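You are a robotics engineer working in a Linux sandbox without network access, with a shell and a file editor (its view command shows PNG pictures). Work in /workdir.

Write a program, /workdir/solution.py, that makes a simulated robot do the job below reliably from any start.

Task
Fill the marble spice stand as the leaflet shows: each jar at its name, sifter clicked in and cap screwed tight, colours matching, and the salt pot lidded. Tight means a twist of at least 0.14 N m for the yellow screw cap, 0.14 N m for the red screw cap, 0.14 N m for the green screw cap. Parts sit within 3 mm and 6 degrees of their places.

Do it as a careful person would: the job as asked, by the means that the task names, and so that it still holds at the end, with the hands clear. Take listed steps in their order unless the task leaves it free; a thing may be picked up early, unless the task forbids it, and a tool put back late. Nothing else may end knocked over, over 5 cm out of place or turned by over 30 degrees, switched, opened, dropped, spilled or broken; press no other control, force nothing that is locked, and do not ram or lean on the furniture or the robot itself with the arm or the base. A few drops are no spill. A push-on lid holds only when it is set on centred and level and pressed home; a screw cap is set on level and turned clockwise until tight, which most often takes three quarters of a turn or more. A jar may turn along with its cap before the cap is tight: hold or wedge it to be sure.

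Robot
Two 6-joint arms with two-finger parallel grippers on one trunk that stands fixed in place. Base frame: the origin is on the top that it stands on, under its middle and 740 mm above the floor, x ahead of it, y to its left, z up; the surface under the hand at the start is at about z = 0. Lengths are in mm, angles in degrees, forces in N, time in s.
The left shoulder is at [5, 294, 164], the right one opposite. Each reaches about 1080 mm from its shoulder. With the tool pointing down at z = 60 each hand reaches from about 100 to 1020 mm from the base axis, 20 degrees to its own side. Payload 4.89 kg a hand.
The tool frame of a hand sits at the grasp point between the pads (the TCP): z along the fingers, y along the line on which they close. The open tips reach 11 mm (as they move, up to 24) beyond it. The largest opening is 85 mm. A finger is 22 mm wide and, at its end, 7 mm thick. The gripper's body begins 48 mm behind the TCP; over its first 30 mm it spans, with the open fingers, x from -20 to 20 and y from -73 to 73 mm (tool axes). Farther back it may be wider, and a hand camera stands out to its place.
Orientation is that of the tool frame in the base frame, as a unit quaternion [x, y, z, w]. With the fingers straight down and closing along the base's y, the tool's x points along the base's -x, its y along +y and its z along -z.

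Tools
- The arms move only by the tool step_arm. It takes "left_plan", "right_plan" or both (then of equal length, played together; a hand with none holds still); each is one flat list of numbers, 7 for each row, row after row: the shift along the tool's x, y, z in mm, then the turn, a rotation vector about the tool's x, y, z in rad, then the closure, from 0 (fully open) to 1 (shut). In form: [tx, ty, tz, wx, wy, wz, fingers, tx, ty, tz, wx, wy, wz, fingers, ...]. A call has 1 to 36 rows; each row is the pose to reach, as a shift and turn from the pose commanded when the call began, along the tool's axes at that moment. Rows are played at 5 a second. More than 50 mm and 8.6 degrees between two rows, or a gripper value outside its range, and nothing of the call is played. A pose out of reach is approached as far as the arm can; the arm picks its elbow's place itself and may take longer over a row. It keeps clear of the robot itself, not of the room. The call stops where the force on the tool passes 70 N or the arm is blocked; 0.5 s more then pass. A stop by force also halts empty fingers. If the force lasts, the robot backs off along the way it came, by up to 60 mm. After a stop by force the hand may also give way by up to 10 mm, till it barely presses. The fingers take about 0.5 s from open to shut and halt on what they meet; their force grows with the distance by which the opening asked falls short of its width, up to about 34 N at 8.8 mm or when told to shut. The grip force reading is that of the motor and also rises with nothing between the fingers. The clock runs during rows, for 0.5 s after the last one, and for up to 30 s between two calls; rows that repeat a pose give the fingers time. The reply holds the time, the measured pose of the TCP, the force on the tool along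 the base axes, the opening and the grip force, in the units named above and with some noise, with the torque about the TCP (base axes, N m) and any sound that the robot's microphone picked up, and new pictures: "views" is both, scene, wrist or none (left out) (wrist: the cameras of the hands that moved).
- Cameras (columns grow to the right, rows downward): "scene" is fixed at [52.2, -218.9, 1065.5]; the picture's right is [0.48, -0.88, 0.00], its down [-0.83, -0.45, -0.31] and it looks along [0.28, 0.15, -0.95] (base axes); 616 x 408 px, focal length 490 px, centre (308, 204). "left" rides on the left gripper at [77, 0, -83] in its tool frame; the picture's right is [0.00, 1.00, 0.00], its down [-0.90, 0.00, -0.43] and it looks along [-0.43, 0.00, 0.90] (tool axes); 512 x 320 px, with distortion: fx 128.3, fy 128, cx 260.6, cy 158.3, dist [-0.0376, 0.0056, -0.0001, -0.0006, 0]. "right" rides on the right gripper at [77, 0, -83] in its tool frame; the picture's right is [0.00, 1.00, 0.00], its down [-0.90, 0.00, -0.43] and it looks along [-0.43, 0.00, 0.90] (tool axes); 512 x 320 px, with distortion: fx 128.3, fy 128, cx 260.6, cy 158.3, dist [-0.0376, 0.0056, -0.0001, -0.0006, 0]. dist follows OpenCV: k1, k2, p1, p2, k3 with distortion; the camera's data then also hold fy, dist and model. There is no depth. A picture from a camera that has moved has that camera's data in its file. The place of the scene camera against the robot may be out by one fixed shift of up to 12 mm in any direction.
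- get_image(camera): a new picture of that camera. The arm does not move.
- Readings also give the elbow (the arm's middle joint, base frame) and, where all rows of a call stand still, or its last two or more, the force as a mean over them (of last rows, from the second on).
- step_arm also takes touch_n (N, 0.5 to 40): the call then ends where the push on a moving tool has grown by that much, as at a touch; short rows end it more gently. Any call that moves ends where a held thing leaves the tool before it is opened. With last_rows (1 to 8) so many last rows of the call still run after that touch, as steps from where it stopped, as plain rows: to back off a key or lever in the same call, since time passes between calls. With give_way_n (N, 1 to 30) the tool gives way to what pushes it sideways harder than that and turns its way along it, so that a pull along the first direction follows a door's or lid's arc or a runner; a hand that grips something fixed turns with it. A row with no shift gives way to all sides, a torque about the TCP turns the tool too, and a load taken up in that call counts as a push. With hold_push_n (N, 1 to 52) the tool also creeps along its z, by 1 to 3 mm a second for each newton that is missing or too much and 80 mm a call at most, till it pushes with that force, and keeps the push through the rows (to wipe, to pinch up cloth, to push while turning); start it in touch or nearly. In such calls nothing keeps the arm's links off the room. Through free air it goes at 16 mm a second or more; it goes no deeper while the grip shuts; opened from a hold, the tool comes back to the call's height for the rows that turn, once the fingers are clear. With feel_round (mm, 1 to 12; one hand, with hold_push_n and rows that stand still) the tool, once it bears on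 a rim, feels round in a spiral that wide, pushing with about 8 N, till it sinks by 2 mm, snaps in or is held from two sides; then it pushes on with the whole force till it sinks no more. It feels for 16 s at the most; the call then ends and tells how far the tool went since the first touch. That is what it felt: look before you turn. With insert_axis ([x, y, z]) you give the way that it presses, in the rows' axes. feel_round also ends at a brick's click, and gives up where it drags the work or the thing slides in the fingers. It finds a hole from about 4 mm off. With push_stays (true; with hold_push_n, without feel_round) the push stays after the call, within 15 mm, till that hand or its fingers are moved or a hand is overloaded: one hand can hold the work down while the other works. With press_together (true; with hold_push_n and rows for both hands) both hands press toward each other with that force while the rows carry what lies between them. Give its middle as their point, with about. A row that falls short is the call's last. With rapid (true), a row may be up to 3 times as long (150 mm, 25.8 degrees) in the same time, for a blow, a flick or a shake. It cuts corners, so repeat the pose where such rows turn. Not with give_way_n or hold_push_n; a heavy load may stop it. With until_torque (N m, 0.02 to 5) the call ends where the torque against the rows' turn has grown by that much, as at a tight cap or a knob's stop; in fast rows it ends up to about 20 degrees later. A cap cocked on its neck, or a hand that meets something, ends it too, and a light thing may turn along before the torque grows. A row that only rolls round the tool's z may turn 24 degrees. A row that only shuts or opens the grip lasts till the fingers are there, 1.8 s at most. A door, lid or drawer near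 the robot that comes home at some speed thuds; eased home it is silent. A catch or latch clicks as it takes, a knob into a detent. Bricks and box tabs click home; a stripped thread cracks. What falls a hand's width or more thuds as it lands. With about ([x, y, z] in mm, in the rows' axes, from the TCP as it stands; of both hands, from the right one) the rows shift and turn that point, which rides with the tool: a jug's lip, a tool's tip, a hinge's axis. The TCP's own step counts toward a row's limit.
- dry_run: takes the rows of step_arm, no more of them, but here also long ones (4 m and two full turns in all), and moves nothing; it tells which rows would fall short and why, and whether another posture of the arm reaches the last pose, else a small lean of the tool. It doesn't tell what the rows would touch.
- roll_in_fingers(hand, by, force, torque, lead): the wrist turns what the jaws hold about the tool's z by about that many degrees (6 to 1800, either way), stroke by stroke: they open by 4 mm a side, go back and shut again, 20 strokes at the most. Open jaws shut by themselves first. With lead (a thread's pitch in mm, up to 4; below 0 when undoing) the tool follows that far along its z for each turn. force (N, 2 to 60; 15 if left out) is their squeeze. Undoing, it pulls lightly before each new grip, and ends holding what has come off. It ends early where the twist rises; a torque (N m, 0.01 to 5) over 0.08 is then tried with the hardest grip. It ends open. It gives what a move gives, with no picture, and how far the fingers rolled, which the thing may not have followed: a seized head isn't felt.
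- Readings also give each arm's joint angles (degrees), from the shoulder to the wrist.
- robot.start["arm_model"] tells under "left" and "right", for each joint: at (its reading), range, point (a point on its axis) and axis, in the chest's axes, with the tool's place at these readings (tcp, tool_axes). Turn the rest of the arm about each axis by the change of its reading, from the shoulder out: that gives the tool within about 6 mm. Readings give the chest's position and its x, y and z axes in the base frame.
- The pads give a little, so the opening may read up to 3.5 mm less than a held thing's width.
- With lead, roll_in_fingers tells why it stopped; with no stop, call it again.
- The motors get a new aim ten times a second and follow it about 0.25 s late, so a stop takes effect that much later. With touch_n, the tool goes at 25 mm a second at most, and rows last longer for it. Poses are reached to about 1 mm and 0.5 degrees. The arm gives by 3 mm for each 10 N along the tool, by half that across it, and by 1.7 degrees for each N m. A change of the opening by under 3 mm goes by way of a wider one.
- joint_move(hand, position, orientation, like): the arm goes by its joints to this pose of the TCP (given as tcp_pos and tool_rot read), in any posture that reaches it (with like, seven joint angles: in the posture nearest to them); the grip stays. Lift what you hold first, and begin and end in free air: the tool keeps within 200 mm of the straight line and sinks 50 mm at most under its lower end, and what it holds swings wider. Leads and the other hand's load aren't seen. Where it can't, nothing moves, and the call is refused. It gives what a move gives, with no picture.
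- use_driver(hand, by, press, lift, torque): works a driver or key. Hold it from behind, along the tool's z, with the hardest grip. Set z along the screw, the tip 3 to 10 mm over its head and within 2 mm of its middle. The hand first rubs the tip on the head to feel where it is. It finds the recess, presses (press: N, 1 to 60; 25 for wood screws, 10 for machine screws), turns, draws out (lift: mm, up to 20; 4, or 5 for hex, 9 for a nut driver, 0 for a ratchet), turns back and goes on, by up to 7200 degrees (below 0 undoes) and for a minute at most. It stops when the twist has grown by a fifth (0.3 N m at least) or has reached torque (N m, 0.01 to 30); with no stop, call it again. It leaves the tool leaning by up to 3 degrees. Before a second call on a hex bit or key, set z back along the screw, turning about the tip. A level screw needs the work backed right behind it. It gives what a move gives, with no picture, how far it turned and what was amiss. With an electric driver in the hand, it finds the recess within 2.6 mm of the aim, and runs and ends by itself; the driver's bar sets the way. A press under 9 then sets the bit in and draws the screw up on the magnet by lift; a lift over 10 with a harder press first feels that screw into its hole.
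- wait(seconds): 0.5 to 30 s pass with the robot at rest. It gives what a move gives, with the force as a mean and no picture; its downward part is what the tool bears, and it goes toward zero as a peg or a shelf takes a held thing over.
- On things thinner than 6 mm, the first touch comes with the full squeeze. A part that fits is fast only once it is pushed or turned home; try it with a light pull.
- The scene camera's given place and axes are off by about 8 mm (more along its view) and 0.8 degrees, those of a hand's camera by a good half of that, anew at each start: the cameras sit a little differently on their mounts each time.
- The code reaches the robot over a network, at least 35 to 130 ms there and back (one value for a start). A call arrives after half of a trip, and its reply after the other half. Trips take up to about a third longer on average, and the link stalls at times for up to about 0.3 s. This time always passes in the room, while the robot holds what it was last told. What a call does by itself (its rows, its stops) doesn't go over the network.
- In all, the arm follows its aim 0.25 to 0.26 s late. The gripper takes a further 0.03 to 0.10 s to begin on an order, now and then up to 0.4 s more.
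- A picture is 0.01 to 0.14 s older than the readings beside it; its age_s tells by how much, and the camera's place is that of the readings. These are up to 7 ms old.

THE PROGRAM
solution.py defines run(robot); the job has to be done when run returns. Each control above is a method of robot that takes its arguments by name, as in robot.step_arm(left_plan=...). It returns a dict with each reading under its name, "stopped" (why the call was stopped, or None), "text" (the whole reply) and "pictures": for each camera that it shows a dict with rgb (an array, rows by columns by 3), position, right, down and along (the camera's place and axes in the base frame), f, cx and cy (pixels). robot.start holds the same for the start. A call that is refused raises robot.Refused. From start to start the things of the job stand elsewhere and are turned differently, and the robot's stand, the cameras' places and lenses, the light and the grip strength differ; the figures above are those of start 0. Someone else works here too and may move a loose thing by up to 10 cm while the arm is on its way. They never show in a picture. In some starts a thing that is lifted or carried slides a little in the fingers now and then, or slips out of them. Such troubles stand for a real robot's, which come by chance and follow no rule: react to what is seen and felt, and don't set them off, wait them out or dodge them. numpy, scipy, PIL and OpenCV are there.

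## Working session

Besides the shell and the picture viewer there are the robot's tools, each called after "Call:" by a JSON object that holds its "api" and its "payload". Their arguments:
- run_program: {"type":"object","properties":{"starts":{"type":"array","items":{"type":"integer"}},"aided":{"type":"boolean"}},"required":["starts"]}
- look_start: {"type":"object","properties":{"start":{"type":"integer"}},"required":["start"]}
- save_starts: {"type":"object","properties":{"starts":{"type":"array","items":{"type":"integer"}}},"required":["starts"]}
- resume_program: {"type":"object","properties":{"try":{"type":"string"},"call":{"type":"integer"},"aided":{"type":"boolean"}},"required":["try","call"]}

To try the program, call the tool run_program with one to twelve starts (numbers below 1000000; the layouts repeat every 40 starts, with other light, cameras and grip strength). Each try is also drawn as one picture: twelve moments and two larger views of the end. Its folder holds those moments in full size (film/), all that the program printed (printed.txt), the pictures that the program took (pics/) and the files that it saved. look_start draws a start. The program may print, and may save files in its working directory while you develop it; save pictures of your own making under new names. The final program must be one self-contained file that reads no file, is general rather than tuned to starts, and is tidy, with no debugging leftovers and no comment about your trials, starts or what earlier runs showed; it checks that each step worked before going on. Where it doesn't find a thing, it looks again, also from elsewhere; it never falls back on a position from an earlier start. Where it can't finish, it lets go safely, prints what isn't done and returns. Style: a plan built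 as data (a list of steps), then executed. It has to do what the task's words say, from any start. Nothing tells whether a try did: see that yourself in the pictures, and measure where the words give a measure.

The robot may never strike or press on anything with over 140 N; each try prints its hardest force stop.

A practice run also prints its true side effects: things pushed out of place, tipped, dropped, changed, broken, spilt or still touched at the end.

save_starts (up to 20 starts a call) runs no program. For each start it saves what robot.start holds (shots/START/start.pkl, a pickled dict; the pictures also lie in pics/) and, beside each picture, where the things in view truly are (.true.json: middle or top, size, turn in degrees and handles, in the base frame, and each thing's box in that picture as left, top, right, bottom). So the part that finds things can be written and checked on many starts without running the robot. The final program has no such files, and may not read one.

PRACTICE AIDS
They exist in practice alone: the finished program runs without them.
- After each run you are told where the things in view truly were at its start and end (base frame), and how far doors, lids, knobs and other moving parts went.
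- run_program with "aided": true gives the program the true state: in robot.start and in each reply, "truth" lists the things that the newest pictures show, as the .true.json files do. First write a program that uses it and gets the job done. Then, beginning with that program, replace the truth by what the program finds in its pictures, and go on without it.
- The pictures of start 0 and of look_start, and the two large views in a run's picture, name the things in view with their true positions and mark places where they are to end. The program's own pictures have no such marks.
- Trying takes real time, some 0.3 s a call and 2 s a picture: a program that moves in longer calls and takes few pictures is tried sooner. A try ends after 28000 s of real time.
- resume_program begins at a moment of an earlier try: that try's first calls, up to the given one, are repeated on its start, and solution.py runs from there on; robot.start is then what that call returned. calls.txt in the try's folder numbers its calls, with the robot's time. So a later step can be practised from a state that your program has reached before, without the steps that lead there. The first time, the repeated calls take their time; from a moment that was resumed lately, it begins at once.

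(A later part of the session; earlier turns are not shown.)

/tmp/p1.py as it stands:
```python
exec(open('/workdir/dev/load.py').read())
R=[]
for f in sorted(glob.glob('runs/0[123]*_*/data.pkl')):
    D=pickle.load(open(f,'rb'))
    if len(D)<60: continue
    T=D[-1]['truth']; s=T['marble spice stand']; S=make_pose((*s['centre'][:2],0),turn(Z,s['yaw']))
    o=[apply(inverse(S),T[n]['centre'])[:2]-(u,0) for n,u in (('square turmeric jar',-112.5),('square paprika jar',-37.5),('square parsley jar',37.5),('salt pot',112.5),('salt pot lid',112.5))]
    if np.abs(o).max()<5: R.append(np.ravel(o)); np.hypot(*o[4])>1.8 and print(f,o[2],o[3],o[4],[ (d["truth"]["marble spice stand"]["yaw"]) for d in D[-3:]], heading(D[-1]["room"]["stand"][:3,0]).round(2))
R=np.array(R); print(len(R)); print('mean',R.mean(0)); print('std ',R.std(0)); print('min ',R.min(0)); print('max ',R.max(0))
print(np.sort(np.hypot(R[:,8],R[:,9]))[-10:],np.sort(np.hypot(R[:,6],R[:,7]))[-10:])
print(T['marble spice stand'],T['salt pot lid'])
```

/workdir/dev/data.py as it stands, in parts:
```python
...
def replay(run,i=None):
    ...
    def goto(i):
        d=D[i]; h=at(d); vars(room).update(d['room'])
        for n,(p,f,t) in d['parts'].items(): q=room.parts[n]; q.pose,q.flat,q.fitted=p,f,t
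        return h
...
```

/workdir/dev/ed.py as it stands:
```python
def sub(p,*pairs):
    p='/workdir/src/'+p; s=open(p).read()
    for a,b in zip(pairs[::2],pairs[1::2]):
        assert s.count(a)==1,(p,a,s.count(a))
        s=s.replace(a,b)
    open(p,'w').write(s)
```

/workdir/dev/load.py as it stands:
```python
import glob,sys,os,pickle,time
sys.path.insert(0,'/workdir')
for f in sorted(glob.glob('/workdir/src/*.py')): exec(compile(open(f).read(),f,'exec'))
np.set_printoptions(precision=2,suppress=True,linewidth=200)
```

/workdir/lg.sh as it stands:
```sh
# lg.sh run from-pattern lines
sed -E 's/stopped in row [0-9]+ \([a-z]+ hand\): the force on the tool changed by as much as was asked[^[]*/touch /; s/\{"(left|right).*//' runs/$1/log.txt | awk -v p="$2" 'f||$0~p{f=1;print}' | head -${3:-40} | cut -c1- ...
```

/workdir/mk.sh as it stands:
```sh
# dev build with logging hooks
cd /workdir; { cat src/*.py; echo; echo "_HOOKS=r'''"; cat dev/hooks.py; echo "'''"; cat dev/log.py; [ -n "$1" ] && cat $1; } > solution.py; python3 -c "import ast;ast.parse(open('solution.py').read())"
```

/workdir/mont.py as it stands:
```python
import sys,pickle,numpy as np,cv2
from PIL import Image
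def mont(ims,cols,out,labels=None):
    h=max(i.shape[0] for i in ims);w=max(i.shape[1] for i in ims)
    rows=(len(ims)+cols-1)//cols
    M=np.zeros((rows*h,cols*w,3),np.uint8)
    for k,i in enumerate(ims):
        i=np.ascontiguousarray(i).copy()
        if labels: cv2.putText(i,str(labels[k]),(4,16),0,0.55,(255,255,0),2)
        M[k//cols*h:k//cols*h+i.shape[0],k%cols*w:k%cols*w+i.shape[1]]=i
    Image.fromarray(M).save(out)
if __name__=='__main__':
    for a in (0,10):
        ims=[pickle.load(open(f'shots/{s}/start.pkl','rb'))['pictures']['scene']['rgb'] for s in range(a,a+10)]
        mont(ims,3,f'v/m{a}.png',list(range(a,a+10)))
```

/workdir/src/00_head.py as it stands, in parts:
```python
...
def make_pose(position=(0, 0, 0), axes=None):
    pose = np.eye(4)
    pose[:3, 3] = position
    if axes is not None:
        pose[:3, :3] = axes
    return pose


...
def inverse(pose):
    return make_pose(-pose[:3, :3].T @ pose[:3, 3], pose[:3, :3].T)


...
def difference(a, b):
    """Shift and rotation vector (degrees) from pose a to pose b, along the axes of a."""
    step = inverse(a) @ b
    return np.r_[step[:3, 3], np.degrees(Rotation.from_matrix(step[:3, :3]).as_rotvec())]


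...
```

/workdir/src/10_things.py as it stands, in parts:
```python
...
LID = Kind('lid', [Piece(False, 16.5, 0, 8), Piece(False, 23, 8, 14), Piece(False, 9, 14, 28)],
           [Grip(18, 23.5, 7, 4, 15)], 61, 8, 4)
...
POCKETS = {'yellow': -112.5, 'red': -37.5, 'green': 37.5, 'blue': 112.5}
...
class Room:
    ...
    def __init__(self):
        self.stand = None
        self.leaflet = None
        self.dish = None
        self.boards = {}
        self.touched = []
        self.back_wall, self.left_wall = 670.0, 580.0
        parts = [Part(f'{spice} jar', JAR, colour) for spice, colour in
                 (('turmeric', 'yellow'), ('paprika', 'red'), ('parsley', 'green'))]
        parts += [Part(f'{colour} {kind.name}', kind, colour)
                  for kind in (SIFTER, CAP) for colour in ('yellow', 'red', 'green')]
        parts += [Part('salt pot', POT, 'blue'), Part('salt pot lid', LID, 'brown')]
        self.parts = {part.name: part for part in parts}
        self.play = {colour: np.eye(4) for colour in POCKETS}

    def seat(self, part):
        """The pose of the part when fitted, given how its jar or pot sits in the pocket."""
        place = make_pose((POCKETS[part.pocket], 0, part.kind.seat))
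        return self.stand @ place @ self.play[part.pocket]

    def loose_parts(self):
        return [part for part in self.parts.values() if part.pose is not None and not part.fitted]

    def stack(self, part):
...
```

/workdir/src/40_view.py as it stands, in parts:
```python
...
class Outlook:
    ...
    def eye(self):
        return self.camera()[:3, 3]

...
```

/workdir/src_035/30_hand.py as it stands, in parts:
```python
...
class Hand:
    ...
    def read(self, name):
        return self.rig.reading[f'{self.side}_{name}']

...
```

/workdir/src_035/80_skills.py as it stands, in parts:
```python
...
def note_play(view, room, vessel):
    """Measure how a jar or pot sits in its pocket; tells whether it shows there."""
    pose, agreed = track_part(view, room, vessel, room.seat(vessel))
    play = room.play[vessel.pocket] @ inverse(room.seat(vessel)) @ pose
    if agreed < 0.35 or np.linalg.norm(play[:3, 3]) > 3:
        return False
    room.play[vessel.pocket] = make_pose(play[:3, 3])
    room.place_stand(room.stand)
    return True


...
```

```bash
cd /workdir; for f in runs/0{16,17,23,32,33,34}_*/log.txt; do awk '/attempt ====/{p=$NF} /feel_round/{print p}' $f; done | sort | uniq -c; for f in runs/0{23,32,33,34}_*/log.txt; do awk -v f=$f '/attempt ====/{p=$NF} /feel_round/{if(p=="lid")print f,$0}' $f; done | cut -c1-220;  sed -i 's/^print(T\[.*/d=R[:,8:]-R[:,6:8]; print(np.sort(np.hypot(*d.T)))/' /tmp/p1.py; python3 /tmp/p1.py | tail -3; grep -h -A2 "press v" runs/03[24]_*/log.txt | grep "track_part.*lid" | cut -c14-140
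```

```text
     13 
      6 cap
      4 jar
      1 pot
[1.8  1.88 1.97 2.19 2.23 2.32 2.38 2.51 2.73 3.78] [1.66 1.67 1.68 1.7  1.72 1.8  1.8  1.82 1.89 2.9 ]
[0.   0.   0.   0.   0.   0.   0.   0.   0.   0.   0.   0.   0.   0.   0.   0.   1.   1.   1.   1.   1.   1.   1.   1.   1.   1.   1.   1.   1.   1.   1.   1.   1.   1.   1.   1.   1.   1.   1.
 1.   1.   1.   1.   1.   1.   1.41 1.41 1.41 1.41]
 track_part v107 salt pot lid agreed 1.00 moved [-0.6  0.1  0. ] err [ 0.8 -0.1 -0. ] tilt 0.0/0
 track_part v114 salt pot lid agreed 1.00 moved [-0.3  0.7  0. ] err [-0.3 -1.   0. ] tilt 0.0/0
 track_part v110 salt pot lid agreed 0.89 moved [-0.8  0.3  0. ] err [-0.2 -0.9 -0. ] tilt 0.0/0
 track_part v117 salt pot lid agreed 0.97 moved [-0.8 -0.9  0. ] err [-0.3 -0.1 -0. ] tilt 0.0/0
 track_part v115 salt pot lid agreed 1.00 moved [-0.5  0.   0. ] err [-0.4  0.1 -0. ] tilt 0.0/0
 track_part v90 salt pot lid agreed 1.00 moved [-0.2  0.3  0. ] err [ 0.3 -0.4 -0. ] tilt 0.0/0
 track_part v110 salt pot lid agreed 0.94 moved [ 0.2 -0.8  0. ] err [ 0.1 -1.4 -0. ] tilt 0.0/0
 track_part v105 salt pot lid agreed 1.00 moved [ 0.2 -1.2  0. ] err [-0.4 -0.3  0. ] tilt 0.0/0
 track_part v115 salt pot lid agreed 1.00 moved [ 0.4 -0.1  0. ] err [0.2 0.1 0. ] tilt 0.0/0
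 track_part v121 salt pot lid agreed 1.00 moved [0.5 0.3 0. ] err [-0.7  0.3  0. ] tilt 0.0/0
 track_part v110 salt pot lid agreed 1.00 moved [0.3 0.6 0. ] err [-0.1 -0.3 -0. ] tilt 0.0/0
 track_part v122 salt pot lid agreed 1.00 moved [ 0.1 -0.8  0. ] err [-0.2 -0.4  0. ] tilt 0.0/0
 track_part v129 salt pot lid agreed 0.97 moved [-1.7 -0.5  0. ] err [-1.3  0.2  0. ] tilt 0.0/0
 track_part v141 salt pot lid agreed 0.97 moved [-0.4  1.2  0. ] err [-0.8 -0.2  0. ] tilt 0.0/0
 track_part v127 salt pot lid agreed 0.95 moved [ 0.1 -0.1  0. ] err [-0.4 -1.  -0. ] tilt 0.0/0
 track_part v90 salt pot lid agreed 1.00 moved [ 0.7 -0.2  0. ] err [-0.3 -0.1  0. ] tilt 0.0/0
 track_part v110 salt pot lid agreed 0.78 moved [ 0.5 -0.3  0. ] err [ 0.4 -1.  -0. ] tilt 0.0/0
 track_part v110 salt pot lid agreed 1.00 moved [-1.   0.4  0. ] err [-1.  -0.1 -0. ] tilt 0.0/0
 track_part v112 salt pot lid agreed 0.89 moved [-0.7 -0.7  0. ] err [-0.6  0.3 -0. ] tilt 0.0/0
 track_part v157 salt pot lid agreed 0.86 moved [-0.2 -1.4 -0. ] err [ 0.8 -0.5  0. ] tilt 0.0/0
 track_part v109 salt pot lid agreed 0.97 moved [0.2 0.  0. ] err [-0.7  0.4 -0. ] tilt 0.0/0
 track_part v114 salt pot lid agreed 0.97 moved [0.6 0.8 0. ] err [-0.3  0.3 -0. ] tilt 0.0/0
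 track_part v120 salt pot lid agreed 0.97 moved [-0.5  0.6  0. ] err [-0.5 -0.1 -0. ] tilt 0.0/0
 track_part v117 salt pot lid agreed 1.00 moved [0.8 0.4 0. ] err [-0.7 -0.4  0. ] tilt 0.0/0
 track_part v120 salt pot lid agreed 0.92 moved [-1.7 -0.2  0. ] err [-0.9 -0.1 -0. ] tilt 0.0/0
```

```bash
cd /workdir; cat > /tmp/e.py <<'E'
exec(open('dev/ed.py').read())
sub('10_things.py','''{colour: np.eye(4) for colour in POCKETS}''','''{colour: np.zeros(3) for colour in POCKETS}''',
'''        """The pose of the part when fitted, given how its jar or pot sits in the pocket."""
        place = make_pose((POCKETS[part.pocket], 0, part.kind.seat))
        return self.stand @ place @ self.play[part.pocket]
''','''        """The pose of the part when fitted, given how its jar or pot sits in the pocket.

        The lid has some play of its own, with which it makes up for half of the pot's.
        """
        play = self.play[part.pocket] * (0.5 if part.kind is LID else 1.0)
        return self.stand @ make_pose(play + (POCKETS[part.pocket], 0, part.kind.seat))
''')
sub('80_skills.py','''    play = room.play[vessel.pocket] @ inverse(room.seat(vessel)) @ pose
    if agreed < 0.35 or np.linalg.norm(play[:3, 3]) > 3:
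        return False
    room.play[vessel.pocket] = make_pose(play[:3, 3])
''','''    play = room.play[vessel.pocket] + difference(room.seat(vessel), pose)[:3]
    if agreed < 0.35 or np.linalg.norm(play) > 3:
        return False
    room.play[vessel.pocket] = play
''')
E
python3 /tmp/e.py; grep -n "play\[" src/*.py dev/*.py; sed -i "s/d=D\[i\]; h=at(d); vars(room).update(d\['room'\])/d=D[i]; h=at(d); vars(room).update(d['room']); room.play={k:(v[:3,3] if v.ndim==2 else v) for k,v in room.play.items()}/" dev/data.py; grep -n "room.play" dev/data.py | cut -c1-80; cat dev/reg.sh; ls runs/035_start403/pics | grep png | sed -n 60,95p | tr '\n' ' '
```

```text
src/10_things.py:148:        play = self.play[part.pocket] * (0.5 if part.kind is LID else 1.0)
src/80_skills.py:25:    play = room.play[vessel.pocket] + difference(room.seat(vessel), pose)[:3]
src/80_skills.py:28:    room.play[vessel.pocket] = play
47:        d=D[i]; h=at(d); vars(room).update(d['room']); room.play={k:(v[:3,3] 
export OMP_NUM_THREADS=1 OPENBLAS_NUM_THREADS=1; cd /workdir; python3 dev/reg.py 0 $1 "${2:-01[5-9]_*}" & python3 dev/reg.py 1 $1 "${2:-01[5-9]_*}"; wait
217_right.png 219_right.png 223_right.png 231_right.png 235_right.png 244_right.png 246_right.png 248_right.png 253_right.png 261_right.png 263_right.png 277_right.png 279_right.png 281_right.png 283_right.png 285_right.png 288_right.png 290_right.png 292_right.png 294_right.png 296_right.png 298_right.png 300_right.png 302_right.png 304_right.png 306_right.png 311_right.png 319_right.png 327_right.png 329_right.png 331_right.png 334_right.png 336_right.png 338_right.png 342_right.png 344_right.png 
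```

```bash
cd /workdir; python3 - <<'E'
import sys; sys.path.insert(0,'.')
from mont import mont
from PIL import Image
import numpy as np
N=[207,209,211,213,215,217,219,223,231,235,244,246]
import os
N=[n for n in N if os.path.exists(f'runs/035_start403/pics/{n}_right.png')][-6:]
mont([np.array(Image.open(f'runs/035_start403/pics/{n}_right.png').convert('RGB')) for n in N],3,'v/m.png',[str(n) for n in N])
E
sed -n 228,243p runs/035_start403/calls.txt
```

```text
228 372.2 s step_arm
229 372.3 s get_image
230 376.4 s step_arm
231 376.5 s get_image
232 377.9 s step_arm
233 379.2 s step_arm
234 380.1 s step_arm
235 381.1 s step_arm
236 383.0 s step_arm
237 384.4 s step_arm
238 385.3 s step_arm
239 386.9 s step_arm
240 387.8 s step_arm
241 390.6 s step_arm
242 391.8 s step_arm
243 394.4 s step_arm
```

View /workdir/v/m.png

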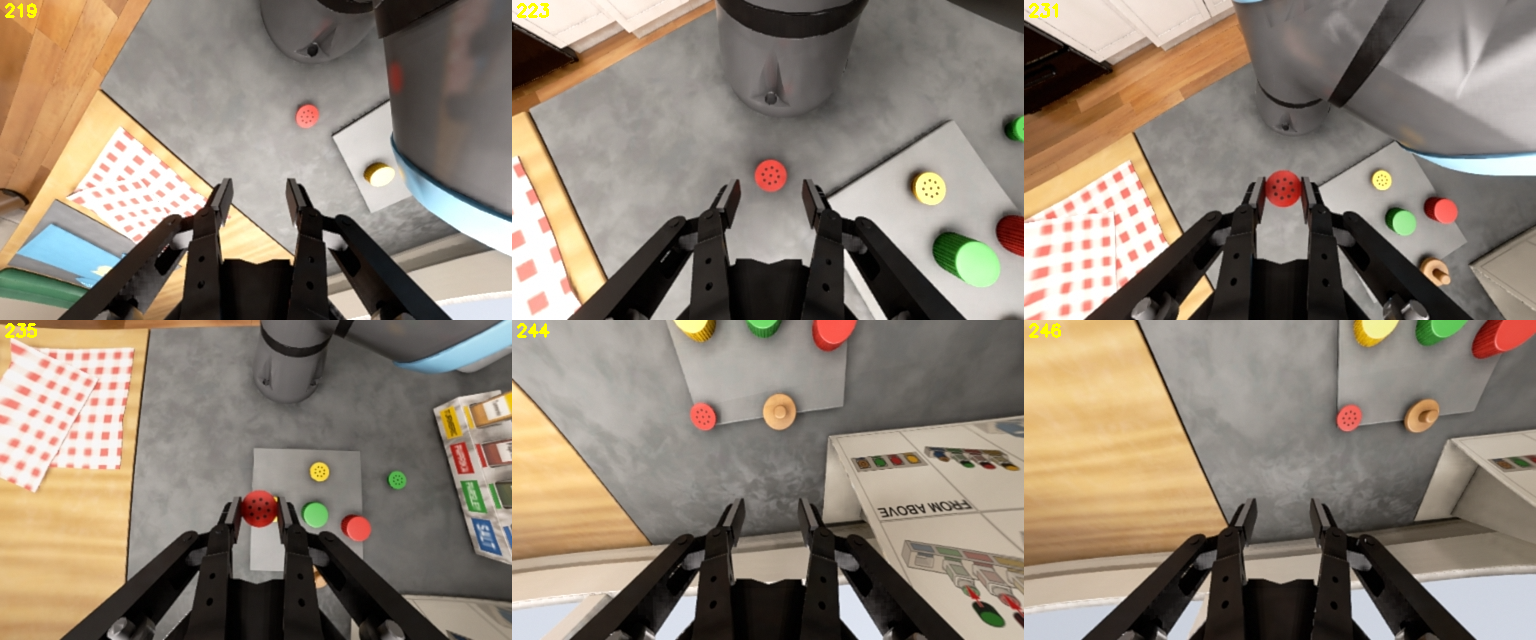

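```bash
cd /workdir; python3 dev/feas.py 3 11 21 2>&1 | tail -3; python3 dev/unused.py | head -3; awk 'length>100' src/*.py; sh mk.sh
```

```text
21 parj(l l120 low) 12s
arg stand_edges eye
arg underside_edges eye
def run
```

Call:
{"api": "run_program", "payload": {"starts": [403,412,413,414,415,416,417,418,419,420,421,422], "aided": true}}

```text
start 403: the program ran to its end; ended at 922 s after 514 calls; force stops 0; side effects: none; picture: runs/036_start403/film.png
truly, at the start (base frame, mm): marble spice stand middle [287.0, -32.0, 20.0], turned 10.0 degrees; square turmeric jar middle [229.0, 153.0, 52.0], turned 82.0 degrees; square paprika jar middle [408.0, 329.0, 44.0], turned 179.0 degrees; salt pot middle [476.0, 188.0, 28.0], turned -101.0 degrees; salt pot lid middle [472.0, -373.0, 22.0], turned 101.0 degrees; yellow sifter middle [284.0, -364.0, 13.0], turned 62.0 degrees; yellow screw cap middle [354.0, -454.0, 18.0], turned 89.0 degrees; red screw cap middle [389.0, -299.0, 18.0], turned 45.0 degrees; green screw cap middle [364.0, -377.0, 18.0], turned 0.0 degrees; spice stand leaflet middle [623.0, -92.0, 133.0], turned -93.0 degrees; whiting steak middle [648.0, 361.0, 17.0], turned 98.0 degrees; whiting steak middle [592.0, 359.0, 17.0], turned -84.0 degrees; whiting steak middle [647.0, 421.0, 17.0], turned -98.0 degrees; whiting steak middle [592.0, 423.0, 17.0], turned 95.0 degrees; whiting dish middle [620.0, 422.0, 6.0], turned -90.0 degrees; grey cap board middle [356.0, -384.0, 4.0], turned -91.0 degrees
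truly, at the end (base frame, mm): marble spice stand middle [287.0, -32.0, 20.0], turned 10.0 degrees; square turmeric jar middle [176.0, -51.0, 58.0], turned 100.0 degrees; square paprika jar middle [250.0, -38.0, 58.0], turned -172.0 degrees; square parsley jar middle [324.0, -26.0, 58.0], turned 10.0 degrees; salt pot middle [398.0, -14.0, 42.0], turned -95.0 degrees; salt pot lid middle [396.0, -14.0, 75.0], turned 152.0 degrees; yellow screw cap middle [176.0, -51.0, 100.0], turned 13.0 degrees; red screw cap middle [250.0, -38.0, 100.0], turned -92.0 degrees; green screw cap middle [324.0, -26.0, 100.0], turned -134.0 degrees; grey cap board middle [356.0, -384.0, 4.0], turned -91.0 degrees; whiting steak middle [592.0, 423.0, 17.0], turned 95.0 degrees; whiting steak middle [592.0, 359.0, 17.0], turned -84.0 degrees; whiting steak middle [591.0, 483.0, 17.0], turned -102.0 degrees; whiting dish middle [620.0, 422.0, 6.0], turned -90.0 degrees; whiting steak middle [647.0, 421.0, 17.0], turned -98.0 degrees; whiting steak middle [648.0, 361.0, 17.0], turned 98.0 degrees
The spice stand is filled.

start 412: the program ran to its end; ended at 878 s after 477 calls; force stops 0; side effects: none; picture: runs/036_start412/film.png
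truly, at the start (base frame, mm): marble spice stand middle [356.0, 20.0, 20.0], turned -90.0 degrees; square turmeric jar middle [186.0, 241.0, 44.0], turned -148.0 degrees; square paprika jar middle [539.0, 310.0, 44.0], turned 160.0 degrees; square parsley jar middle [202.0, 427.0, 44.0], turned 136.0 degrees; salt pot middle [405.0, 226.0, 36.0], turned -85.0 degrees; salt pot lid middle [550.0, -246.0, 14.0], turned 52.0 degrees; yellow sifter middle [233.0, -277.0, 13.0], turned 66.0 degrees; yellow screw cap middle [427.0, -436.0, 10.0], turned -44.0 degrees; red sifter middle [175.0, -352.0, 5.0], turned -30.0 degrees; red screw cap middle [326.0, -177.0, 18.0], turned 179.0 degrees; green sifter middle [236.0, -197.0, 13.0], turned -126.0 degrees; green screw cap middle [340.0, -273.0, 18.0], turned 90.0 degrees; spice stand leaflet middle [619.0, 47.0, 133.0], turned -87.0 degrees; grey cap board middle [340.0, -273.0, 4.0], turned -90.0 degrees; beige jar board middle [345.0, 311.0, 4.0], turned -90.0 degrees; whiting steak middle [592.0, 459.0, 17.0], turned -84.0 degrees
truly, at the end (base frame, mm): marble spice stand middle [356.0, 20.0, 20.0], turned -90.0 degrees; square turmeric jar middle [356.0, 132.0, 58.0], turned 179.0 degrees; square paprika jar middle [356.0, 58.0, 58.0], turned 89.0 degrees; square parsley jar middle [355.0, -17.0, 58.0], turned 0.0 degrees; salt pot middle [355.0, -93.0, 42.0], turned -85.0 degrees; salt pot lid middle [356.0, -94.0, 75.0], turned 77.0 degrees; yellow screw cap middle [356.0, 132.0, 100.0], turned -159.0 degrees; red screw cap middle [356.0, 58.0, 100.0], turned -3.0 degrees; green screw cap middle [355.0, -17.0, 100.0], turned -61.0 degrees; whiting steak middle [592.0, 459.0, 17.0], turned -84.0 degrees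; beige jar board middle [345.0, 311.0, 4.0], turned -90.0 degrees; whiting steak middle [592.0, 523.0, 17.0], turned 95.0 degrees; grey cap board middle [340.0, -273.0, 4.0], turned -90.0 degrees; whiting steak middle [648.0, 461.0, 17.0], turned 98.0 degrees; whiting dish middle [620.0, 522.0, 6.0], turned -90.0 degrees; whiting steak middle [647.0, 521.0, 17.0], turned -98.0 degrees
The spice stand is filled.

start 413: the program ran to its end; ended at 1178 s after 625 calls; force stops 0; side effects: none; picture: runs/036_start413/film.png
truly, at the start (base frame, mm): marble spice stand middle [350.0, -24.0, 20.0], turned 92.0 degrees; square turmeric jar middle [127.0, 167.0, 44.0], turned 87.0 degrees; square paprika jar middle [374.0, 366.0, 49.0], turned -41.0 degrees; square parsley jar middle [217.0, 437.0, 44.0], turned -16.0 degrees; salt pot middle [370.0, 201.0, 36.0], turned -160.0 degrees; salt pot lid middle [447.0, -277.0, 22.0], turned 99.0 degrees; yellow sifter middle [189.0, -361.0, 5.0], turned 165.0 degrees; yellow screw cap middle [367.0, -394.0, 18.0], turned -13.0 degrees; red sifter middle [253.0, -414.0, 13.0], turned 62.0 degrees; red screw cap middle [323.0, -249.0, 18.0], turned -114.0 degrees; green sifter middle [213.0, -158.0, 5.0], turned 45.0 degrees; green screw cap middle [348.0, -325.0, 18.0], turned -94.0 degrees; spice stand leaflet middle [610.0, -8.0, 133.0], turned -93.0 degrees; beige jar board middle [340.0, 252.0, 4.0], turned -90.0 degrees; whiting steak middle [592.0, 409.0, 17.0], turned -84.0 degrees; whiting steak middle [648.0, 411.0, 17.0], turned 98.0 degrees
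truly, at the end (base frame, mm): marble spice stand middle [350.0, -24.0, 20.0], turned 92.0 degrees; square turmeric jar middle [353.0, -136.0, 58.0], turned 91.0 degrees; square paprika jar middle [351.0, -61.0, 58.0], turned -90.0 degrees; square parsley jar middle [349.0, 14.0, 58.0], turned -178.0 degrees; salt pot middle [346.0, 89.0, 42.0], turned 178.0 degrees; salt pot lid middle [346.0, 89.0, 75.0], turned 137.0 degrees; yellow screw cap middle [353.0, -136.0, 100.0], turned -152.0 degrees; red screw cap middle [351.0, -61.0, 100.0], turned 79.0 degrees; green screw cap middle [349.0, 14.0, 100.0], turned 100.0 degrees; whiting steak middle [592.0, 409.0, 17.0], turned -84.0 degrees; whiting steak middle [592.0, 473.0, 17.0], turned 95.0 degrees; grey cap board middle [340.0, -323.0, 4.0], turned -90.0 degrees; whiting steak middle [591.0, 533.0, 17.0], turned -102.0 degrees; whiting dish middle [620.0, 472.0, 6.0], turned -90.0 degrees; whiting steak middle [648.0, 411.0, 17.0], turned 98.0 degrees; whiting steak middle [647.0, 471.0, 17.0], turned -98.0 degrees
turmeric jar: the turmeric jar has left the fingers
paprika jar: the paprika jar has left the fingers
paprika jar: the paprika jar is not where it was
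The spice stand is filled.

start 414: the program ran to its end; ended at 935 s after 506 calls; force stops 0; side effects: none; picture: runs/036_start414/film.png
truly, at the start (base frame, mm): marble spice stand middle [342.0, 14.0, 20.0], turned -87.0 degrees; square turmeric jar middle [303.0, 251.0, 52.0], turned -108.0 degrees; square paprika jar middle [514.0, 331.0, 22.0], turned 69.0 degrees; square parsley jar middle [258.0, 330.0, 52.0], turned -40.0 degrees; salt pot middle [449.0, 52.0, 28.0], turned 126.0 degrees; salt pot lid middle [589.0, -260.0, 14.0], turned 31.0 degrees; yellow sifter middle [231.0, -321.0, 13.0], turned 128.0 degrees; yellow screw cap middle [424.0, -382.0, 18.0], turned 13.0 degrees; red sifter middle [192.0, -430.0, 5.0], turned 120.0 degrees; red screw cap middle [340.0, -203.0, 18.0], turned 90.0 degrees; green sifter middle [282.0, -201.0, 13.0], turned 4.0 degrees; green screw cap middle [374.0, -275.0, 18.0], turned 52.0 degrees; spice stand leaflet middle [623.0, 50.0, 133.0], turned -92.0 degrees; grey cap board middle [340.0, -273.0, 4.0], turned -90.0 degrees; beige jar board middle [332.0, 330.0, 4.0], turned -91.0 degrees; whiting steak middle [592.0, 459.0, 17.0], turned -84.0 degrees
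truly, at the end (base frame, mm): marble spice stand middle [342.0, 14.0, 20.0], turned -87.0 degrees; square turmeric jar middle [336.0, 127.0, 58.0], turned -179.0 degrees; square paprika jar middle [340.0, 52.0, 58.0], turned -177.0 degrees; square parsley jar middle [344.0, -23.0, 58.0], turned -87.0 degrees; salt pot middle [347.0, -97.0, 42.0], turned 113.0 degrees; salt pot lid middle [347.0, -96.0, 75.0], turned 62.0 degrees; yellow screw cap middle [336.0, 127.0, 100.0], turned -104.0 degrees; red screw cap middle [340.0, 52.0, 100.0], turned -86.0 degrees; green screw cap middle [344.0, -23.0, 100.0], turned -112.0 degrees; whiting steak middle [592.0, 459.0, 17.0], turned -84.0 degrees; beige jar board middle [332.0, 330.0, 4.0], turned -91.0 degrees; whiting steak middle [592.0, 523.0, 17.0], turned 95.0 degrees; grey cap board middle [340.0, -273.0, 4.0], turned -90.0 degrees; whiting steak middle [648.0, 461.0, 17.0], turned 98.0 degrees; whiting steak middle [591.0, 583.0, 17.0], turned -102.0 degrees; whiting dish middle [620.0, 522.0, 6.0], turned -90.0 degrees
paprika jar: the paprika jar has left the fingers
The spice stand is filled.

start 415: the program ran to its end; ended at 943 s after 505 calls; force stops 0; side effects: none; picture: runs/036_start415/film.png
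truly, at the start (base frame, mm): marble spice stand middle [269.0, 7.0, 20.0], turned -19.0 degrees; square turmeric jar middle [131.0, 161.0, 44.0], turned -169.0 degrees; square paprika jar middle [362.0, 297.0, 52.0], turned -175.0 degrees; square parsley jar middle [162.0, 353.0, 52.0], turned 165.0 degrees; salt pot middle [364.0, 215.0, 36.0], turned -155.0 degrees; salt pot lid middle [392.0, -353.0, 22.0], turned 131.0 degrees; yellow sifter middle [106.0, -209.0, 5.0], turned 66.0 degrees; yellow screw cap middle [292.0, -395.0, 15.0], turned 13.0 degrees; red sifter middle [171.0, -364.0, 10.0], turned 117.0 degrees; red screw cap middle [323.0, -206.0, 18.0], turned 82.0 degrees; green sifter middle [250.0, -157.0, 13.0], turned 128.0 degrees; green screw cap middle [287.0, -270.0, 18.0], turned -144.0 degrees; grey cap board middle [313.0, -275.0, 4.0], turned -98.0 degrees; spice stand leaflet middle [570.0, 22.0, 133.0], turned -90.0 degrees; whiting steak middle [598.0, 461.0, 17.0], turned 98.0 degrees; whiting steak middle [542.0, 459.0, 17.0], turned -84.0 degrees
truly, at the end (base frame, mm): marble spice stand middle [269.0, 7.0, 20.0], turned -19.0 degrees; square turmeric jar middle [163.0, 44.0, 58.0], turned 159.0 degrees; square paprika jar middle [234.0, 19.0, 58.0], turned 161.0 degrees; square parsley jar middle [304.0, -6.0, 58.0], turned 160.0 degrees; salt pot middle [375.0, -30.0, 42.0], turned -173.0 degrees; salt pot lid middle [376.0, -30.0, 75.0], turned 146.0 degrees; yellow screw cap middle [163.0, 44.0, 100.0], turned -141.0 degrees; red screw cap middle [234.0, 19.0, 100.0], turned -70.0 degrees; green screw cap middle [304.0, -6.0, 100.0], turned 57.0 degrees; whiting steak middle [542.0, 459.0, 17.0], turned -84.0 degrees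; whiting steak middle [542.0, 523.0, 17.0], turned 95.0 degrees; whiting steak middle [598.0, 461.0, 17.0], turned 98.0 degrees; whiting steak middle [597.0, 521.0, 17.0], turned -98.0 degrees; whiting dish middle [570.0, 522.0, 6.0], turned -90.0 degrees; whiting steak middle [541.0, 583.0, 17.0], turned -102.0 degrees; grey cap board middle [313.0, -275.0, 4.0], turned -98.0 degrees
parsley jar: the parsley jar has left the fingers
The spice stand is filled.

start 416: the program ran to its end; ended at 869 s after 464 calls; force stops 0; side effects: none; picture: runs/036_start416/film.png
truly, at the start (base frame, mm): marble spice stand middle [331.0, -7.0, 20.0], turned 162.0 degrees; square turmeric jar middle [256.0, 125.0, 44.0], turned 169.0 degrees; square paprika jar middle [389.0, 307.0, 52.0], turned 82.0 degrees; square parsley jar middle [204.0, 234.0, 47.0], turned -115.0 degrees; salt pot middle [385.0, 225.0, 36.0], turned -16.0 degrees; salt pot lid middle [475.0, -251.0, 22.0], turned -164.0 degrees; yellow sifter middle [78.0, -140.0, 5.0], turned 139.0 degrees; yellow screw cap middle [308.0, -391.0, 15.0], turned 92.0 degrees; red sifter middle [94.0, -259.0, 5.0], turned -33.0 degrees; red screw cap middle [349.0, -183.0, 18.0], turned -84.0 degrees; green sifter middle [249.0, -174.0, 13.0], turned -16.0 degrees; green screw cap middle [291.0, -268.0, 18.0], turned 32.0 degrees; spice stand leaflet middle [618.0, 44.0, 133.0], turned -87.0 degrees; whiting steak middle [592.0, 459.0, 17.0], turned -84.0 degrees; whiting steak middle [648.0, 462.0, 17.0], turned 98.0 degrees; whiting steak middle [647.0, 521.0, 17.0], turned -98.0 degrees
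truly, at the end (base frame, mm): marble spice stand middle [331.0, -7.0, 20.0], turned 162.0 degrees; square turmeric jar middle [438.0, -42.0, 58.0], turned -110.0 degrees; square paprika jar middle [367.0, -18.0, 58.0], turned 72.0 degrees; square parsley jar middle [296.0, 5.0, 58.0], turned -20.0 degrees; salt pot middle [224.0, 29.0, 42.0], turned -37.0 degrees; salt pot lid middle [224.0, 29.0, 75.0], turned -161.0 degrees; yellow screw cap middle [438.0, -42.0, 100.0], turned 42.0 degrees; red screw cap middle [367.0, -18.0, 100.0], turned 108.0 degrees; green screw cap middle [296.0, 5.0, 100.0], turned -121.0 degrees; whiting steak middle [592.0, 459.0, 17.0], turned -84.0 degrees; beige jar board middle [338.0, 300.0, 4.0], turned -81.0 degrees; whiting steak middle [592.0, 524.0, 17.0], turned 95.0 degrees; grey cap board middle [359.0, -269.0, 4.0], turned -94.0 degrees; whiting steak middle [648.0, 462.0, 17.0], turned 98.0 degrees; whiting dish middle [620.0, 522.0, 6.0], turned -90.0 degrees; whiting steak middle [647.0, 521.0, 17.0], turned -98.0 degrees
yellow cap: the yellow cap is not where it was
The spice stand is filled.

start 417: the program ran to its end; ended at 799 s after 427 calls; force stops 0; side effects: none; picture: runs/036_start417/film.png
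truly, at the start (base frame, mm): marble spice stand middle [332.0, -18.0, 20.0], turned -5.0 degrees; square turmeric jar middle [242.0, 194.0, 52.0], turned -61.0 degrees; square paprika jar middle [540.0, 252.0, 44.0], turned 24.0 degrees; square parsley jar middle [289.0, 303.0, 52.0], turned -82.0 degrees; salt pot middle [435.0, 100.0, 28.0], turned 30.0 degrees; salt pot lid middle [398.0, -231.0, 22.0], turned 85.0 degrees; yellow sifter middle [271.0, -348.0, 13.0], turned 113.0 degrees; yellow screw cap middle [423.0, -387.0, 18.0], turned -132.0 degrees; red sifter middle [186.0, -379.0, 5.0], turned 80.0 degrees; red screw cap middle [294.0, -236.0, 18.0], turned 122.0 degrees; green sifter middle [212.0, -279.0, 13.0], turned -110.0 degrees; green screw cap middle [318.0, -303.0, 18.0], turned -87.0 degrees; spice stand leaflet middle [632.0, -33.0, 133.0], turned -89.0 degrees; grey cap board middle [343.0, -317.0, 4.0], turned -67.0 degrees; beige jar board middle [343.0, 257.0, 4.0], turned -91.0 degrees; whiting steak middle [592.0, 409.0, 17.0], turned -84.0 degrees
truly, at the end (base frame, mm): marble spice stand middle [332.0, -18.0, 20.0], turned -5.0 degrees; square turmeric jar middle [220.0, -7.0, 58.0], turned -97.0 degrees; square paprika jar middle [295.0, -15.0, 58.0], turned 83.0 degrees; square parsley jar middle [369.0, -21.0, 58.0], turned 174.0 degrees; salt pot middle [443.0, -28.0, 42.0], turned 30.0 degrees; salt pot lid middle [444.0, -28.0, 75.0], turned 91.0 degrees; yellow screw cap middle [220.0, -7.0, 100.0], turned 112.0 degrees; red screw cap middle [295.0, -15.0, 100.0], turned -48.0 degrees; green screw cap middle [369.0, -21.0, 100.0], turned 87.0 degrees; whiting steak middle [592.0, 409.0, 17.0], turned -84.0 degrees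; whiting steak middle [592.0, 474.0, 17.0], turned 95.0 degrees; grey cap board middle [343.0, -317.0, 4.0], turned -67.0 degrees; whiting steak middle [591.0, 533.0, 17.0], turned -102.0 degrees; whiting dish middle [620.0, 472.0, 6.0], turned -90.0 degrees; beige jar board middle [343.0, 257.0, 4.0], turned -91.0 degrees; whiting steak middle [648.0, 412.0, 17.0], turned 98.0 degrees
The spice stand is filled.

start 418: the program ran to its end; ended at 912 s after 486 calls; force stops 0; side effects: none; picture: runs/036_start418/film.png
truly, at the start (base frame, mm): marble spice stand middle [278.0, -70.0, 20.0], turned -30.0 degrees; square turmeric jar middle [196.0, 211.0, 47.0], turned 66.0 degrees; square paprika jar middle [374.0, 327.0, 44.0], turned -10.0 degrees; square parsley jar middle [172.0, 303.0, 44.0], turned -43.0 degrees; salt pot middle [395.0, 157.0, 36.0], turned 90.0 degrees; salt pot lid middle [405.0, -309.0, 22.0], turned -119.0 degrees; yellow sifter middle [121.0, -254.0, 5.0], turned 18.0 degrees; yellow screw cap middle [332.0, -514.0, 10.0], turned 7.0 degrees; red screw cap middle [376.0, -227.0, 10.0], turned 24.0 degrees; green sifter middle [256.0, -236.0, 5.0], turned -63.0 degrees; green screw cap middle [335.0, -341.0, 18.0], turned -173.0 degrees; spice stand leaflet middle [617.0, -79.0, 133.0], turned -87.0 degrees; beige jar board middle [340.0, 202.0, 4.0], turned -90.0 degrees; whiting steak middle [592.0, 359.0, 17.0], turned -84.0 degrees; whiting steak middle [648.0, 362.0, 17.0], turned 98.0 degrees; grey cap board middle [340.0, -373.0, 4.0], turned -90.0 degrees
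truly, at the end (base frame, mm): marble spice stand middle [278.0, -70.0, 20.0], turned -30.0 degrees; square turmeric jar middle [181.0, -13.0, 58.0], turned 149.0 degrees; square paprika jar middle [245.0, -51.0, 58.0], turned -31.0 degrees; square parsley jar middle [310.0, -89.0, 58.0], turned -123.0 degrees; salt pot middle [374.0, -126.0, 42.0], turned 71.0 degrees; salt pot lid middle [374.0, -126.0, 75.0], turned -127.0 degrees; yellow screw cap middle [181.0, -13.0, 100.0], turned -29.0 degrees; red screw cap middle [245.0, -51.0, 100.0], turned -155.0 degrees; green screw cap middle [310.0, -89.0, 100.0], turned 55.0 degrees; grey cap board middle [340.0, -373.0, 4.0], turned -90.0 degrees; whiting steak middle [592.0, 424.0, 17.0], turned 95.0 degrees; whiting steak middle [592.0, 359.0, 17.0], turned -84.0 degrees; whiting steak middle [591.0, 483.0, 17.0], turned -102.0 degrees; whiting dish middle [620.0, 422.0, 6.0], turned -90.0 degrees; whiting steak middle [647.0, 421.0, 17.0], turned -98.0 degrees; whiting steak middle [648.0, 362.0, 17.0], turned 98.0 degrees
yellow sifter: the yellow sifter is not where it was
The spice stand is filled.

start 419: the program ran to its end; ended at 837 s after 442 calls; force stops 0; side effects: none; picture: runs/036_start419/film.png
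truly, at the start (base frame, mm): marble spice stand middle [317.0, 62.0, 20.0], turned -87.0 degrees; square turmeric jar middle [162.0, 171.0, 44.0], turned 41.0 degrees; square paprika jar middle [348.0, 407.0, 52.0], turned -97.0 degrees; square parsley jar middle [63.0, 221.0, 44.0], turned 132.0 degrees; salt pot middle [334.0, 324.0, 36.0], turned -169.0 degrees; salt pot lid middle [389.0, -198.0, 22.0], turned 54.0 degrees; yellow sifter middle [20.0, -181.0, 5.0], turned -149.0 degrees; yellow screw cap middle [303.0, -252.0, 18.0], turned 126.0 degrees; red sifter middle [59.0, -284.0, 5.0], turned -39.0 degrees; red screw cap middle [290.0, -153.0, 18.0], turned 90.0 degrees; green sifter middle [162.0, -34.0, 5.0], turned 52.0 degrees; green screw cap middle [229.0, -217.0, 18.0], turned -22.0 degrees; spice stand leaflet middle [556.0, 87.0, 133.0], turned -90.0 degrees; grey cap board middle [290.0, -223.0, 4.0], turned -90.0 degrees; beige jar board middle [292.0, 363.0, 4.0], turned -91.0 degrees
truly, at the end (base frame, mm): marble spice stand middle [317.0, 62.0, 20.0], turned -87.0 degrees; square turmeric jar middle [312.0, 174.0, 58.0], turned 2.0 degrees; square paprika jar middle [315.0, 99.0, 58.0], turned -177.0 degrees; square parsley jar middle [320.0, 24.0, 58.0], turned -176.0 degrees; salt pot middle [323.0, -50.0, 42.0], turned 147.0 degrees; salt pot lid middle [323.0, -51.0, 75.0], turned 71.0 degrees; yellow screw cap middle [312.0, 174.0, 100.0], turned -22.0 degrees; red screw cap middle [315.0, 99.0, 100.0], turned -81.0 degrees; green screw cap middle [320.0, 24.0, 100.0], turned 165.0 degrees; whiting steak middle [542.0, 509.0, 17.0], turned -84.0 degrees; beige jar board middle [292.0, 363.0, 4.0], turned -91.0 degrees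; whiting steak middle [598.0, 511.0, 17.0], turned 98.0 degrees; whiting steak middle [542.0, 573.0, 17.0], turned 95.0 degrees; whiting dish middle [570.0, 572.0, 6.0], turned -90.0 degrees; whiting steak middle [541.0, 633.0, 17.0], turned -102.0 degrees; grey cap board middle [290.0, -223.0, 4.0], turned -90.0 degrees
The spice stand is filled.

start 420: the program ran to its end; ended at 876 s after 458 calls; force stops 0; side effects: none; picture: runs/036_start420/film.png
truly, at the start (base frame, mm): marble spice stand middle [280.0, 14.0, 20.0], turned 163.0 degrees; square turmeric jar middle [226.0, 162.0, 44.0], turned -5.0 degrees; square paprika jar middle [355.0, 308.0, 52.0], turned -111.0 degrees; square parsley jar middle [238.0, 381.0, 52.0], turned -95.0 degrees; salt pot middle [454.0, 265.0, 28.0], turned -178.0 degrees; salt pot lid middle [349.0, -244.0, 22.0], turned -81.0 degrees; yellow sifter middle [150.0, -304.0, 13.0], turned 4.0 degrees; yellow screw cap middle [178.0, -442.0, 10.0], turned -153.0 degrees; red sifter middle [182.0, -352.0, 13.0], turned -81.0 degrees; red screw cap middle [277.0, -204.0, 18.0], turned 81.0 degrees; green sifter middle [238.0, -127.0, 5.0], turned 51.0 degrees; green screw cap middle [267.0, -274.0, 18.0], turned 81.0 degrees; spice stand leaflet middle [575.0, 10.0, 133.0], turned -91.0 degrees; grey cap board middle [267.0, -274.0, 4.0], turned -99.0 degrees; whiting steak middle [542.0, 459.0, 17.0], turned -84.0 degrees; whiting steak middle [598.0, 462.0, 17.0], turned 98.0 degrees
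truly, at the end (base frame, mm): marble spice stand middle [280.0, 14.0, 20.0], turned 163.0 degrees; square turmeric jar middle [388.0, -18.0, 58.0], turned 74.0 degrees; square paprika jar middle [316.0, 4.0, 58.0], turned -107.0 degrees; square parsley jar middle [244.0, 25.0, 58.0], turned 73.0 degrees; salt pot middle [172.0, 47.0, 42.0], turned 161.0 degrees; salt pot lid middle [171.0, 47.0, 75.0], turned 14.0 degrees; yellow screw cap middle [388.0, -18.0, 100.0], turned 89.0 degrees; red screw cap middle [316.0, 4.0, 100.0], turned -87.0 degrees; green screw cap middle [244.0, 25.0, 100.0], turned -73.0 degrees; whiting steak middle [542.0, 459.0, 17.0], turned -84.0 degrees; whiting steak middle [542.0, 524.0, 17.0], turned 95.0 degrees; whiting steak middle [598.0, 462.0, 17.0], turned 98.0 degrees; whiting steak middle [597.0, 521.0, 17.0], turned -98.0 degrees; whiting dish middle [570.0, 522.0, 6.0], turned -90.0 degrees; whiting steak middle [541.0, 583.0, 17.0], turned -102.0 degrees; beige jar board middle [281.0, 324.0, 4.0], turned -104.0 degrees
The spice stand is filled.

start 421: the program ran to its end; ended at 1037 s after 561 calls; force stops 0; side effects: none; picture: runs/036_start421/film.png
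truly, at the start (base frame, mm): marble spice stand middle [283.0, -87.0, 20.0], turned 46.0 degrees; square turmeric jar middle [254.0, 168.0, 52.0], turned 169.0 degrees; square paprika jar middle [419.0, 265.0, 52.0], turned -132.0 degrees; square parsley jar middle [154.0, 254.0, 22.0], turned 86.0 degrees; salt pot middle [460.0, 174.0, 32.0], turned -17.0 degrees; salt pot lid middle [424.0, -388.0, 22.0], turned -131.0 degrees; yellow sifter middle [267.0, -349.0, 13.0], turned 20.0 degrees; yellow screw cap middle [298.0, -447.0, 18.0], turned 108.0 degrees; red sifter middle [209.0, -520.0, 5.0], turned -92.0 degrees; red screw cap middle [332.0, -272.0, 18.0], turned -169.0 degrees; green sifter middle [195.0, -287.0, 10.0], turned -67.0 degrees; green screw cap middle [331.0, -374.0, 18.0], turned 95.0 degrees; spice stand leaflet middle [609.0, -56.0, 133.0], turned -93.0 degrees; checked tea towel middle [146.0, -938.0, 2.0]; beige jar board middle [338.0, 213.0, 4.0], turned -94.0 degrees
truly, at the end (base frame, mm): marble spice stand middle [283.0, -87.0, 20.0], turned 46.0 degrees; square turmeric jar middle [204.0, -167.0, 58.0], turned 135.0 degrees; square paprika jar middle [256.0, -114.0, 58.0], turned 135.0 degrees; square parsley jar middle [309.0, -60.0, 58.0], turned -46.0 degrees; salt pot middle [362.0, -6.0, 42.0], turned -67.0 degrees; salt pot lid middle [363.0, -7.0, 75.0], turned -75.0 degrees; yellow screw cap middle [204.0, -167.0, 100.0], turned -8.0 degrees; red screw cap middle [256.0, -114.0, 100.0], turned 43.0 degrees; green screw cap middle [309.0, -60.0, 100.0], turned -31.0 degrees; grey cap board middle [331.0, -374.0, 4.0], turned -85.0 degrees; whiting steak middle [592.0, 424.0, 17.0], turned 95.0 degrees; whiting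 steak middle [592.0, 359.0, 17.0], turned -84.0 degrees; whiting steak middle [591.0, 483.0, 17.0], turned -102.0 degrees; whiting dish middle [620.0, 422.0, 6.0], turned -90.0 degrees; whiting steak middle [647.0, 421.0, 17.0], turned -98.0 degrees; whiting steak middle [648.0, 362.0, 17.0], turned 98.0 degrees
parsley jar: the parsley jar is not where it was
The spice stand is filled.

start 422: the program ran to its end; ended at 894 s after 473 calls; force stops 0; side effects: none; picture: runs/036_start422/film.png
truly, at the start (base frame, mm): marble spice stand middle [221.0, 55.0, 20.0], turned -176.0 degrees; square turmeric jar middle [283.0, 232.0, 52.0], turned 83.0 degrees; square paprika jar middle [581.0, 341.0, 44.0], turned 152.0 degrees; square parsley jar middle [255.0, 341.0, 52.0], turned -161.0 degrees; salt pot middle [458.0, 256.0, 31.0], turned -126.0 degrees; salt pot lid middle [459.0, -207.0, 18.0], turned -3.0 degrees; yellow sifter middle [253.0, -309.0, 13.0], turned 7.0 degrees; yellow screw cap middle [339.0, -355.0, 18.0], turned 95.0 degrees; red sifter middle [261.0, -361.0, 13.0], turned 95.0 degrees; red screw cap middle [306.0, -213.0, 18.0], turned -10.0 degrees; green sifter middle [240.0, -109.0, 5.0], turned 13.0 degrees; green screw cap middle [333.0, -285.0, 18.0], turned 95.0 degrees; grey cap board middle [333.0, -285.0, 4.0], turned -85.0 degrees; spice stand leaflet middle [620.0, -2.0, 133.0], turned -87.0 degrees; beige jar board middle [328.0, 319.0, 4.0], turned -92.0 degrees; whiting steak middle [592.0, 459.0, 17.0], turned -84.0 degrees
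truly, at the end (base frame, mm): marble spice stand middle [221.0, 55.0, 20.0], turned -176.0 degrees; square turmeric jar middle [334.0, 63.0, 58.0], turned 4.0 degrees; square paprika jar middle [259.0, 58.0, 58.0], turned -177.0 degrees; square parsley jar middle [184.0, 52.0, 58.0], turned -177.0 degrees; salt pot middle [110.0, 47.0, 42.0], turned 118.0 degrees; salt pot lid middle [111.0, 47.0, 75.0], turned -6.0 degrees; yellow screw cap middle [334.0, 63.0, 100.0], turned -73.0 degrees; red screw cap middle [259.0, 58.0, 100.0], turned -171.0 degrees; green screw cap middle [184.0, 52.0, 100.0], turned -62.0 degrees; whiting steak middle [592.0, 459.0, 17.0], turned -84.0 degrees; beige jar board middle [328.0, 319.0, 4.0], turned -92.0 degrees; grey cap board middle [333.0, -285.0, 4.0], turned -85.0 degrees; whiting steak middle [648.0, 461.0, 17.0], turned 98.0 degrees; whiting steak middle [591.0, 583.0, 17.0], turned -102.0 degrees; whiting dish middle [620.0, 522.0, 6.0], turned -90.0 degrees; whiting steak middle [647.0, 521.0, 17.0], turned -98.0 degrees
The spice stand is filled.
```

```bash
cd /workdir; cp -r src src_036; grep -H "LEANT\|TROUBLE\|thud\|Traceback" runs/036_*/log.txt | cut -c10-210; sh lg.sh 036_start413 '=== turmeric' 16 170
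```

```text
start413/log.txt: 215.3 #112   TROUBLE in set_on : the turmeric jar has left the fingers l [125.9 147.  184.1] F [-0.5  0.4 -0.1] w 0.0 r [ 300.3 -300.1  260.1] F [-0.5 -0.2  0.2] w 85.0
start413/log.txt: 434.2 #232   > l  | stopped in row 16 (left hand): the held thing left the tool; the commanded pose is now the measured one heard: thud [ 352.7 -120.1  195.4] F [-0.4  0.2  0. ] w 0.1
start413/log.txt: 434.2 #232   TROUBLE in look_at_seat : the paprika jar has left the fingers l [ 352.7 -120.1  195.4] F [-0.4  0.2  0. ] w 0.1 r [ 304.  -711.5  600.6] F [-0.2 -0.2 -0.7] w 85.0
start413/log.txt: 536.3 #284     TROUBLE in take : the paprika jar is not where it was l [460.   38.3  81. ] F [-0.4  0.   0.5] w 67.8 r [ 441.2 -418.   300.2] F [ 0.5  0.1 -0.2] w 85.0
start414/log.txt: 232.6 #135   TROUBLE in set_on : the paprika jar has left the fingers l [466.2 339.4 149.1] F [-0.4  0.4 -0.2] w 0.0 r [ 299.3 -300.5  259.3] F [-0.4 -0.4 -0.1] w 85.0
start415/log.txt: 169.4 #86    > l  | stopped in row 10 (left hand): the held thing left the tool; the commanded pose is now the measured one heard: thud [432.3 168.  212.7] F [ 0.2  0.  -0.5] w 0.0 
start415/log.txt: 169.4 #86    TROUBLE in look_at_seat : the parsley jar has left the fingers l [432.3 168.  212.7] F [ 0.2  0.  -0.5] w 0.0 r [ 300.8 -299.6  261.3] F [0.9 0.6 0.4] w 85.0
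start416/log.txt: 455.4 #277     TROUBLE in take : the yellow cap is not where it was l [529.9 201.1 300.6] F [ 0.1 -0.5 -0.6] w 55.8 r [ 310.4 -394.3   65.7] F [-0.5  0.  -0.3] w 68.7
start418/log.txt: 413.3 #238     TROUBLE in take : the yellow sifter is not where it was l [531.  200.9 301.4] F [ 0.1 -0.4  0. ] w 56.3 r [ 130.3 -237.8   50.5] F [-0.3 -0.1 -0.4] w 60.0
start421/log.txt: 116.7 #56      TROUBLE in take : the parsley jar is not where it was l [202.4 248.9  83.4] F [0.4 0.4 0.1] w 68.2 r [ 301.4 -299.7  261.3] F [ 0.6  0.1 -0.5] w 85.0
 184.8 #97  attempt =========== turmeric jar
 194.8 #103   inspect v34 True [126.9 166.5  44. ] flat True err [-0.1 -0.5 -0. ] tilt 0.0/0 dyaw -0.3
 194.8 #103   take left grip 44 open 68 lean 15 tooltilt 15 yaw -93
 205.7 #107     track_part v35 turmeric jar agreed 0.86 moved [-0.  -0.4 -0. ] err [-0.1 -0.9 -0. ] tilt 0.0/0 dyaw -0.3
 212.4 #111   take v35 done w 44.2
 215.3 #112   > l  | stopped in row 8 (left hand): the held thing left the tool; the commanded pose is now the measured one [125.9 147.  184.1] F [-0.5  0.4 -0.1] w 0.0 
 215.3 #112   TROUBLE in set_on : the turmeric jar has left the fingers l [125.9 147.  184.1] F [-0.5  0.4 -0.1] w 0.0 r [ 300.3 -300.1  260.1] F [-0.5 -0.2  0.2] w 85.0
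 221.9 #114 attempt =========== turmeric jar
 233.2 #120   inspect v38 False [34.8 91.  23.2] flat False err [-0.2 -0.   1.2] tilt 90.4/90
 247.2 #126   inspect v41 True [34.2 91.  22.2] flat False err [-0.8  0.   0.2] tilt 89.8/90
 247.2 #126   take left grip 44 open 68 lean 120 tooltilt 30 yaw -154
 257.4 #130     track_part v42 turmeric jar agreed 0.74 moved [ 0.9 -0.1  0.5] err [ 0.1 -0.1  0.8] tilt 89.8/90
 266.1 #136   take v42 done w 43.8
 268.3 #137   set_down 
 268.3 #138     check_hold v43 err [-0.5  0.1  0.2] tilt 89.9/90 gripz 25.8
 278.3 #141     > l touch_n=3 | touch [229.3  76.1  29. ] F [0.3 0.3 2.4] w 43.8 
```

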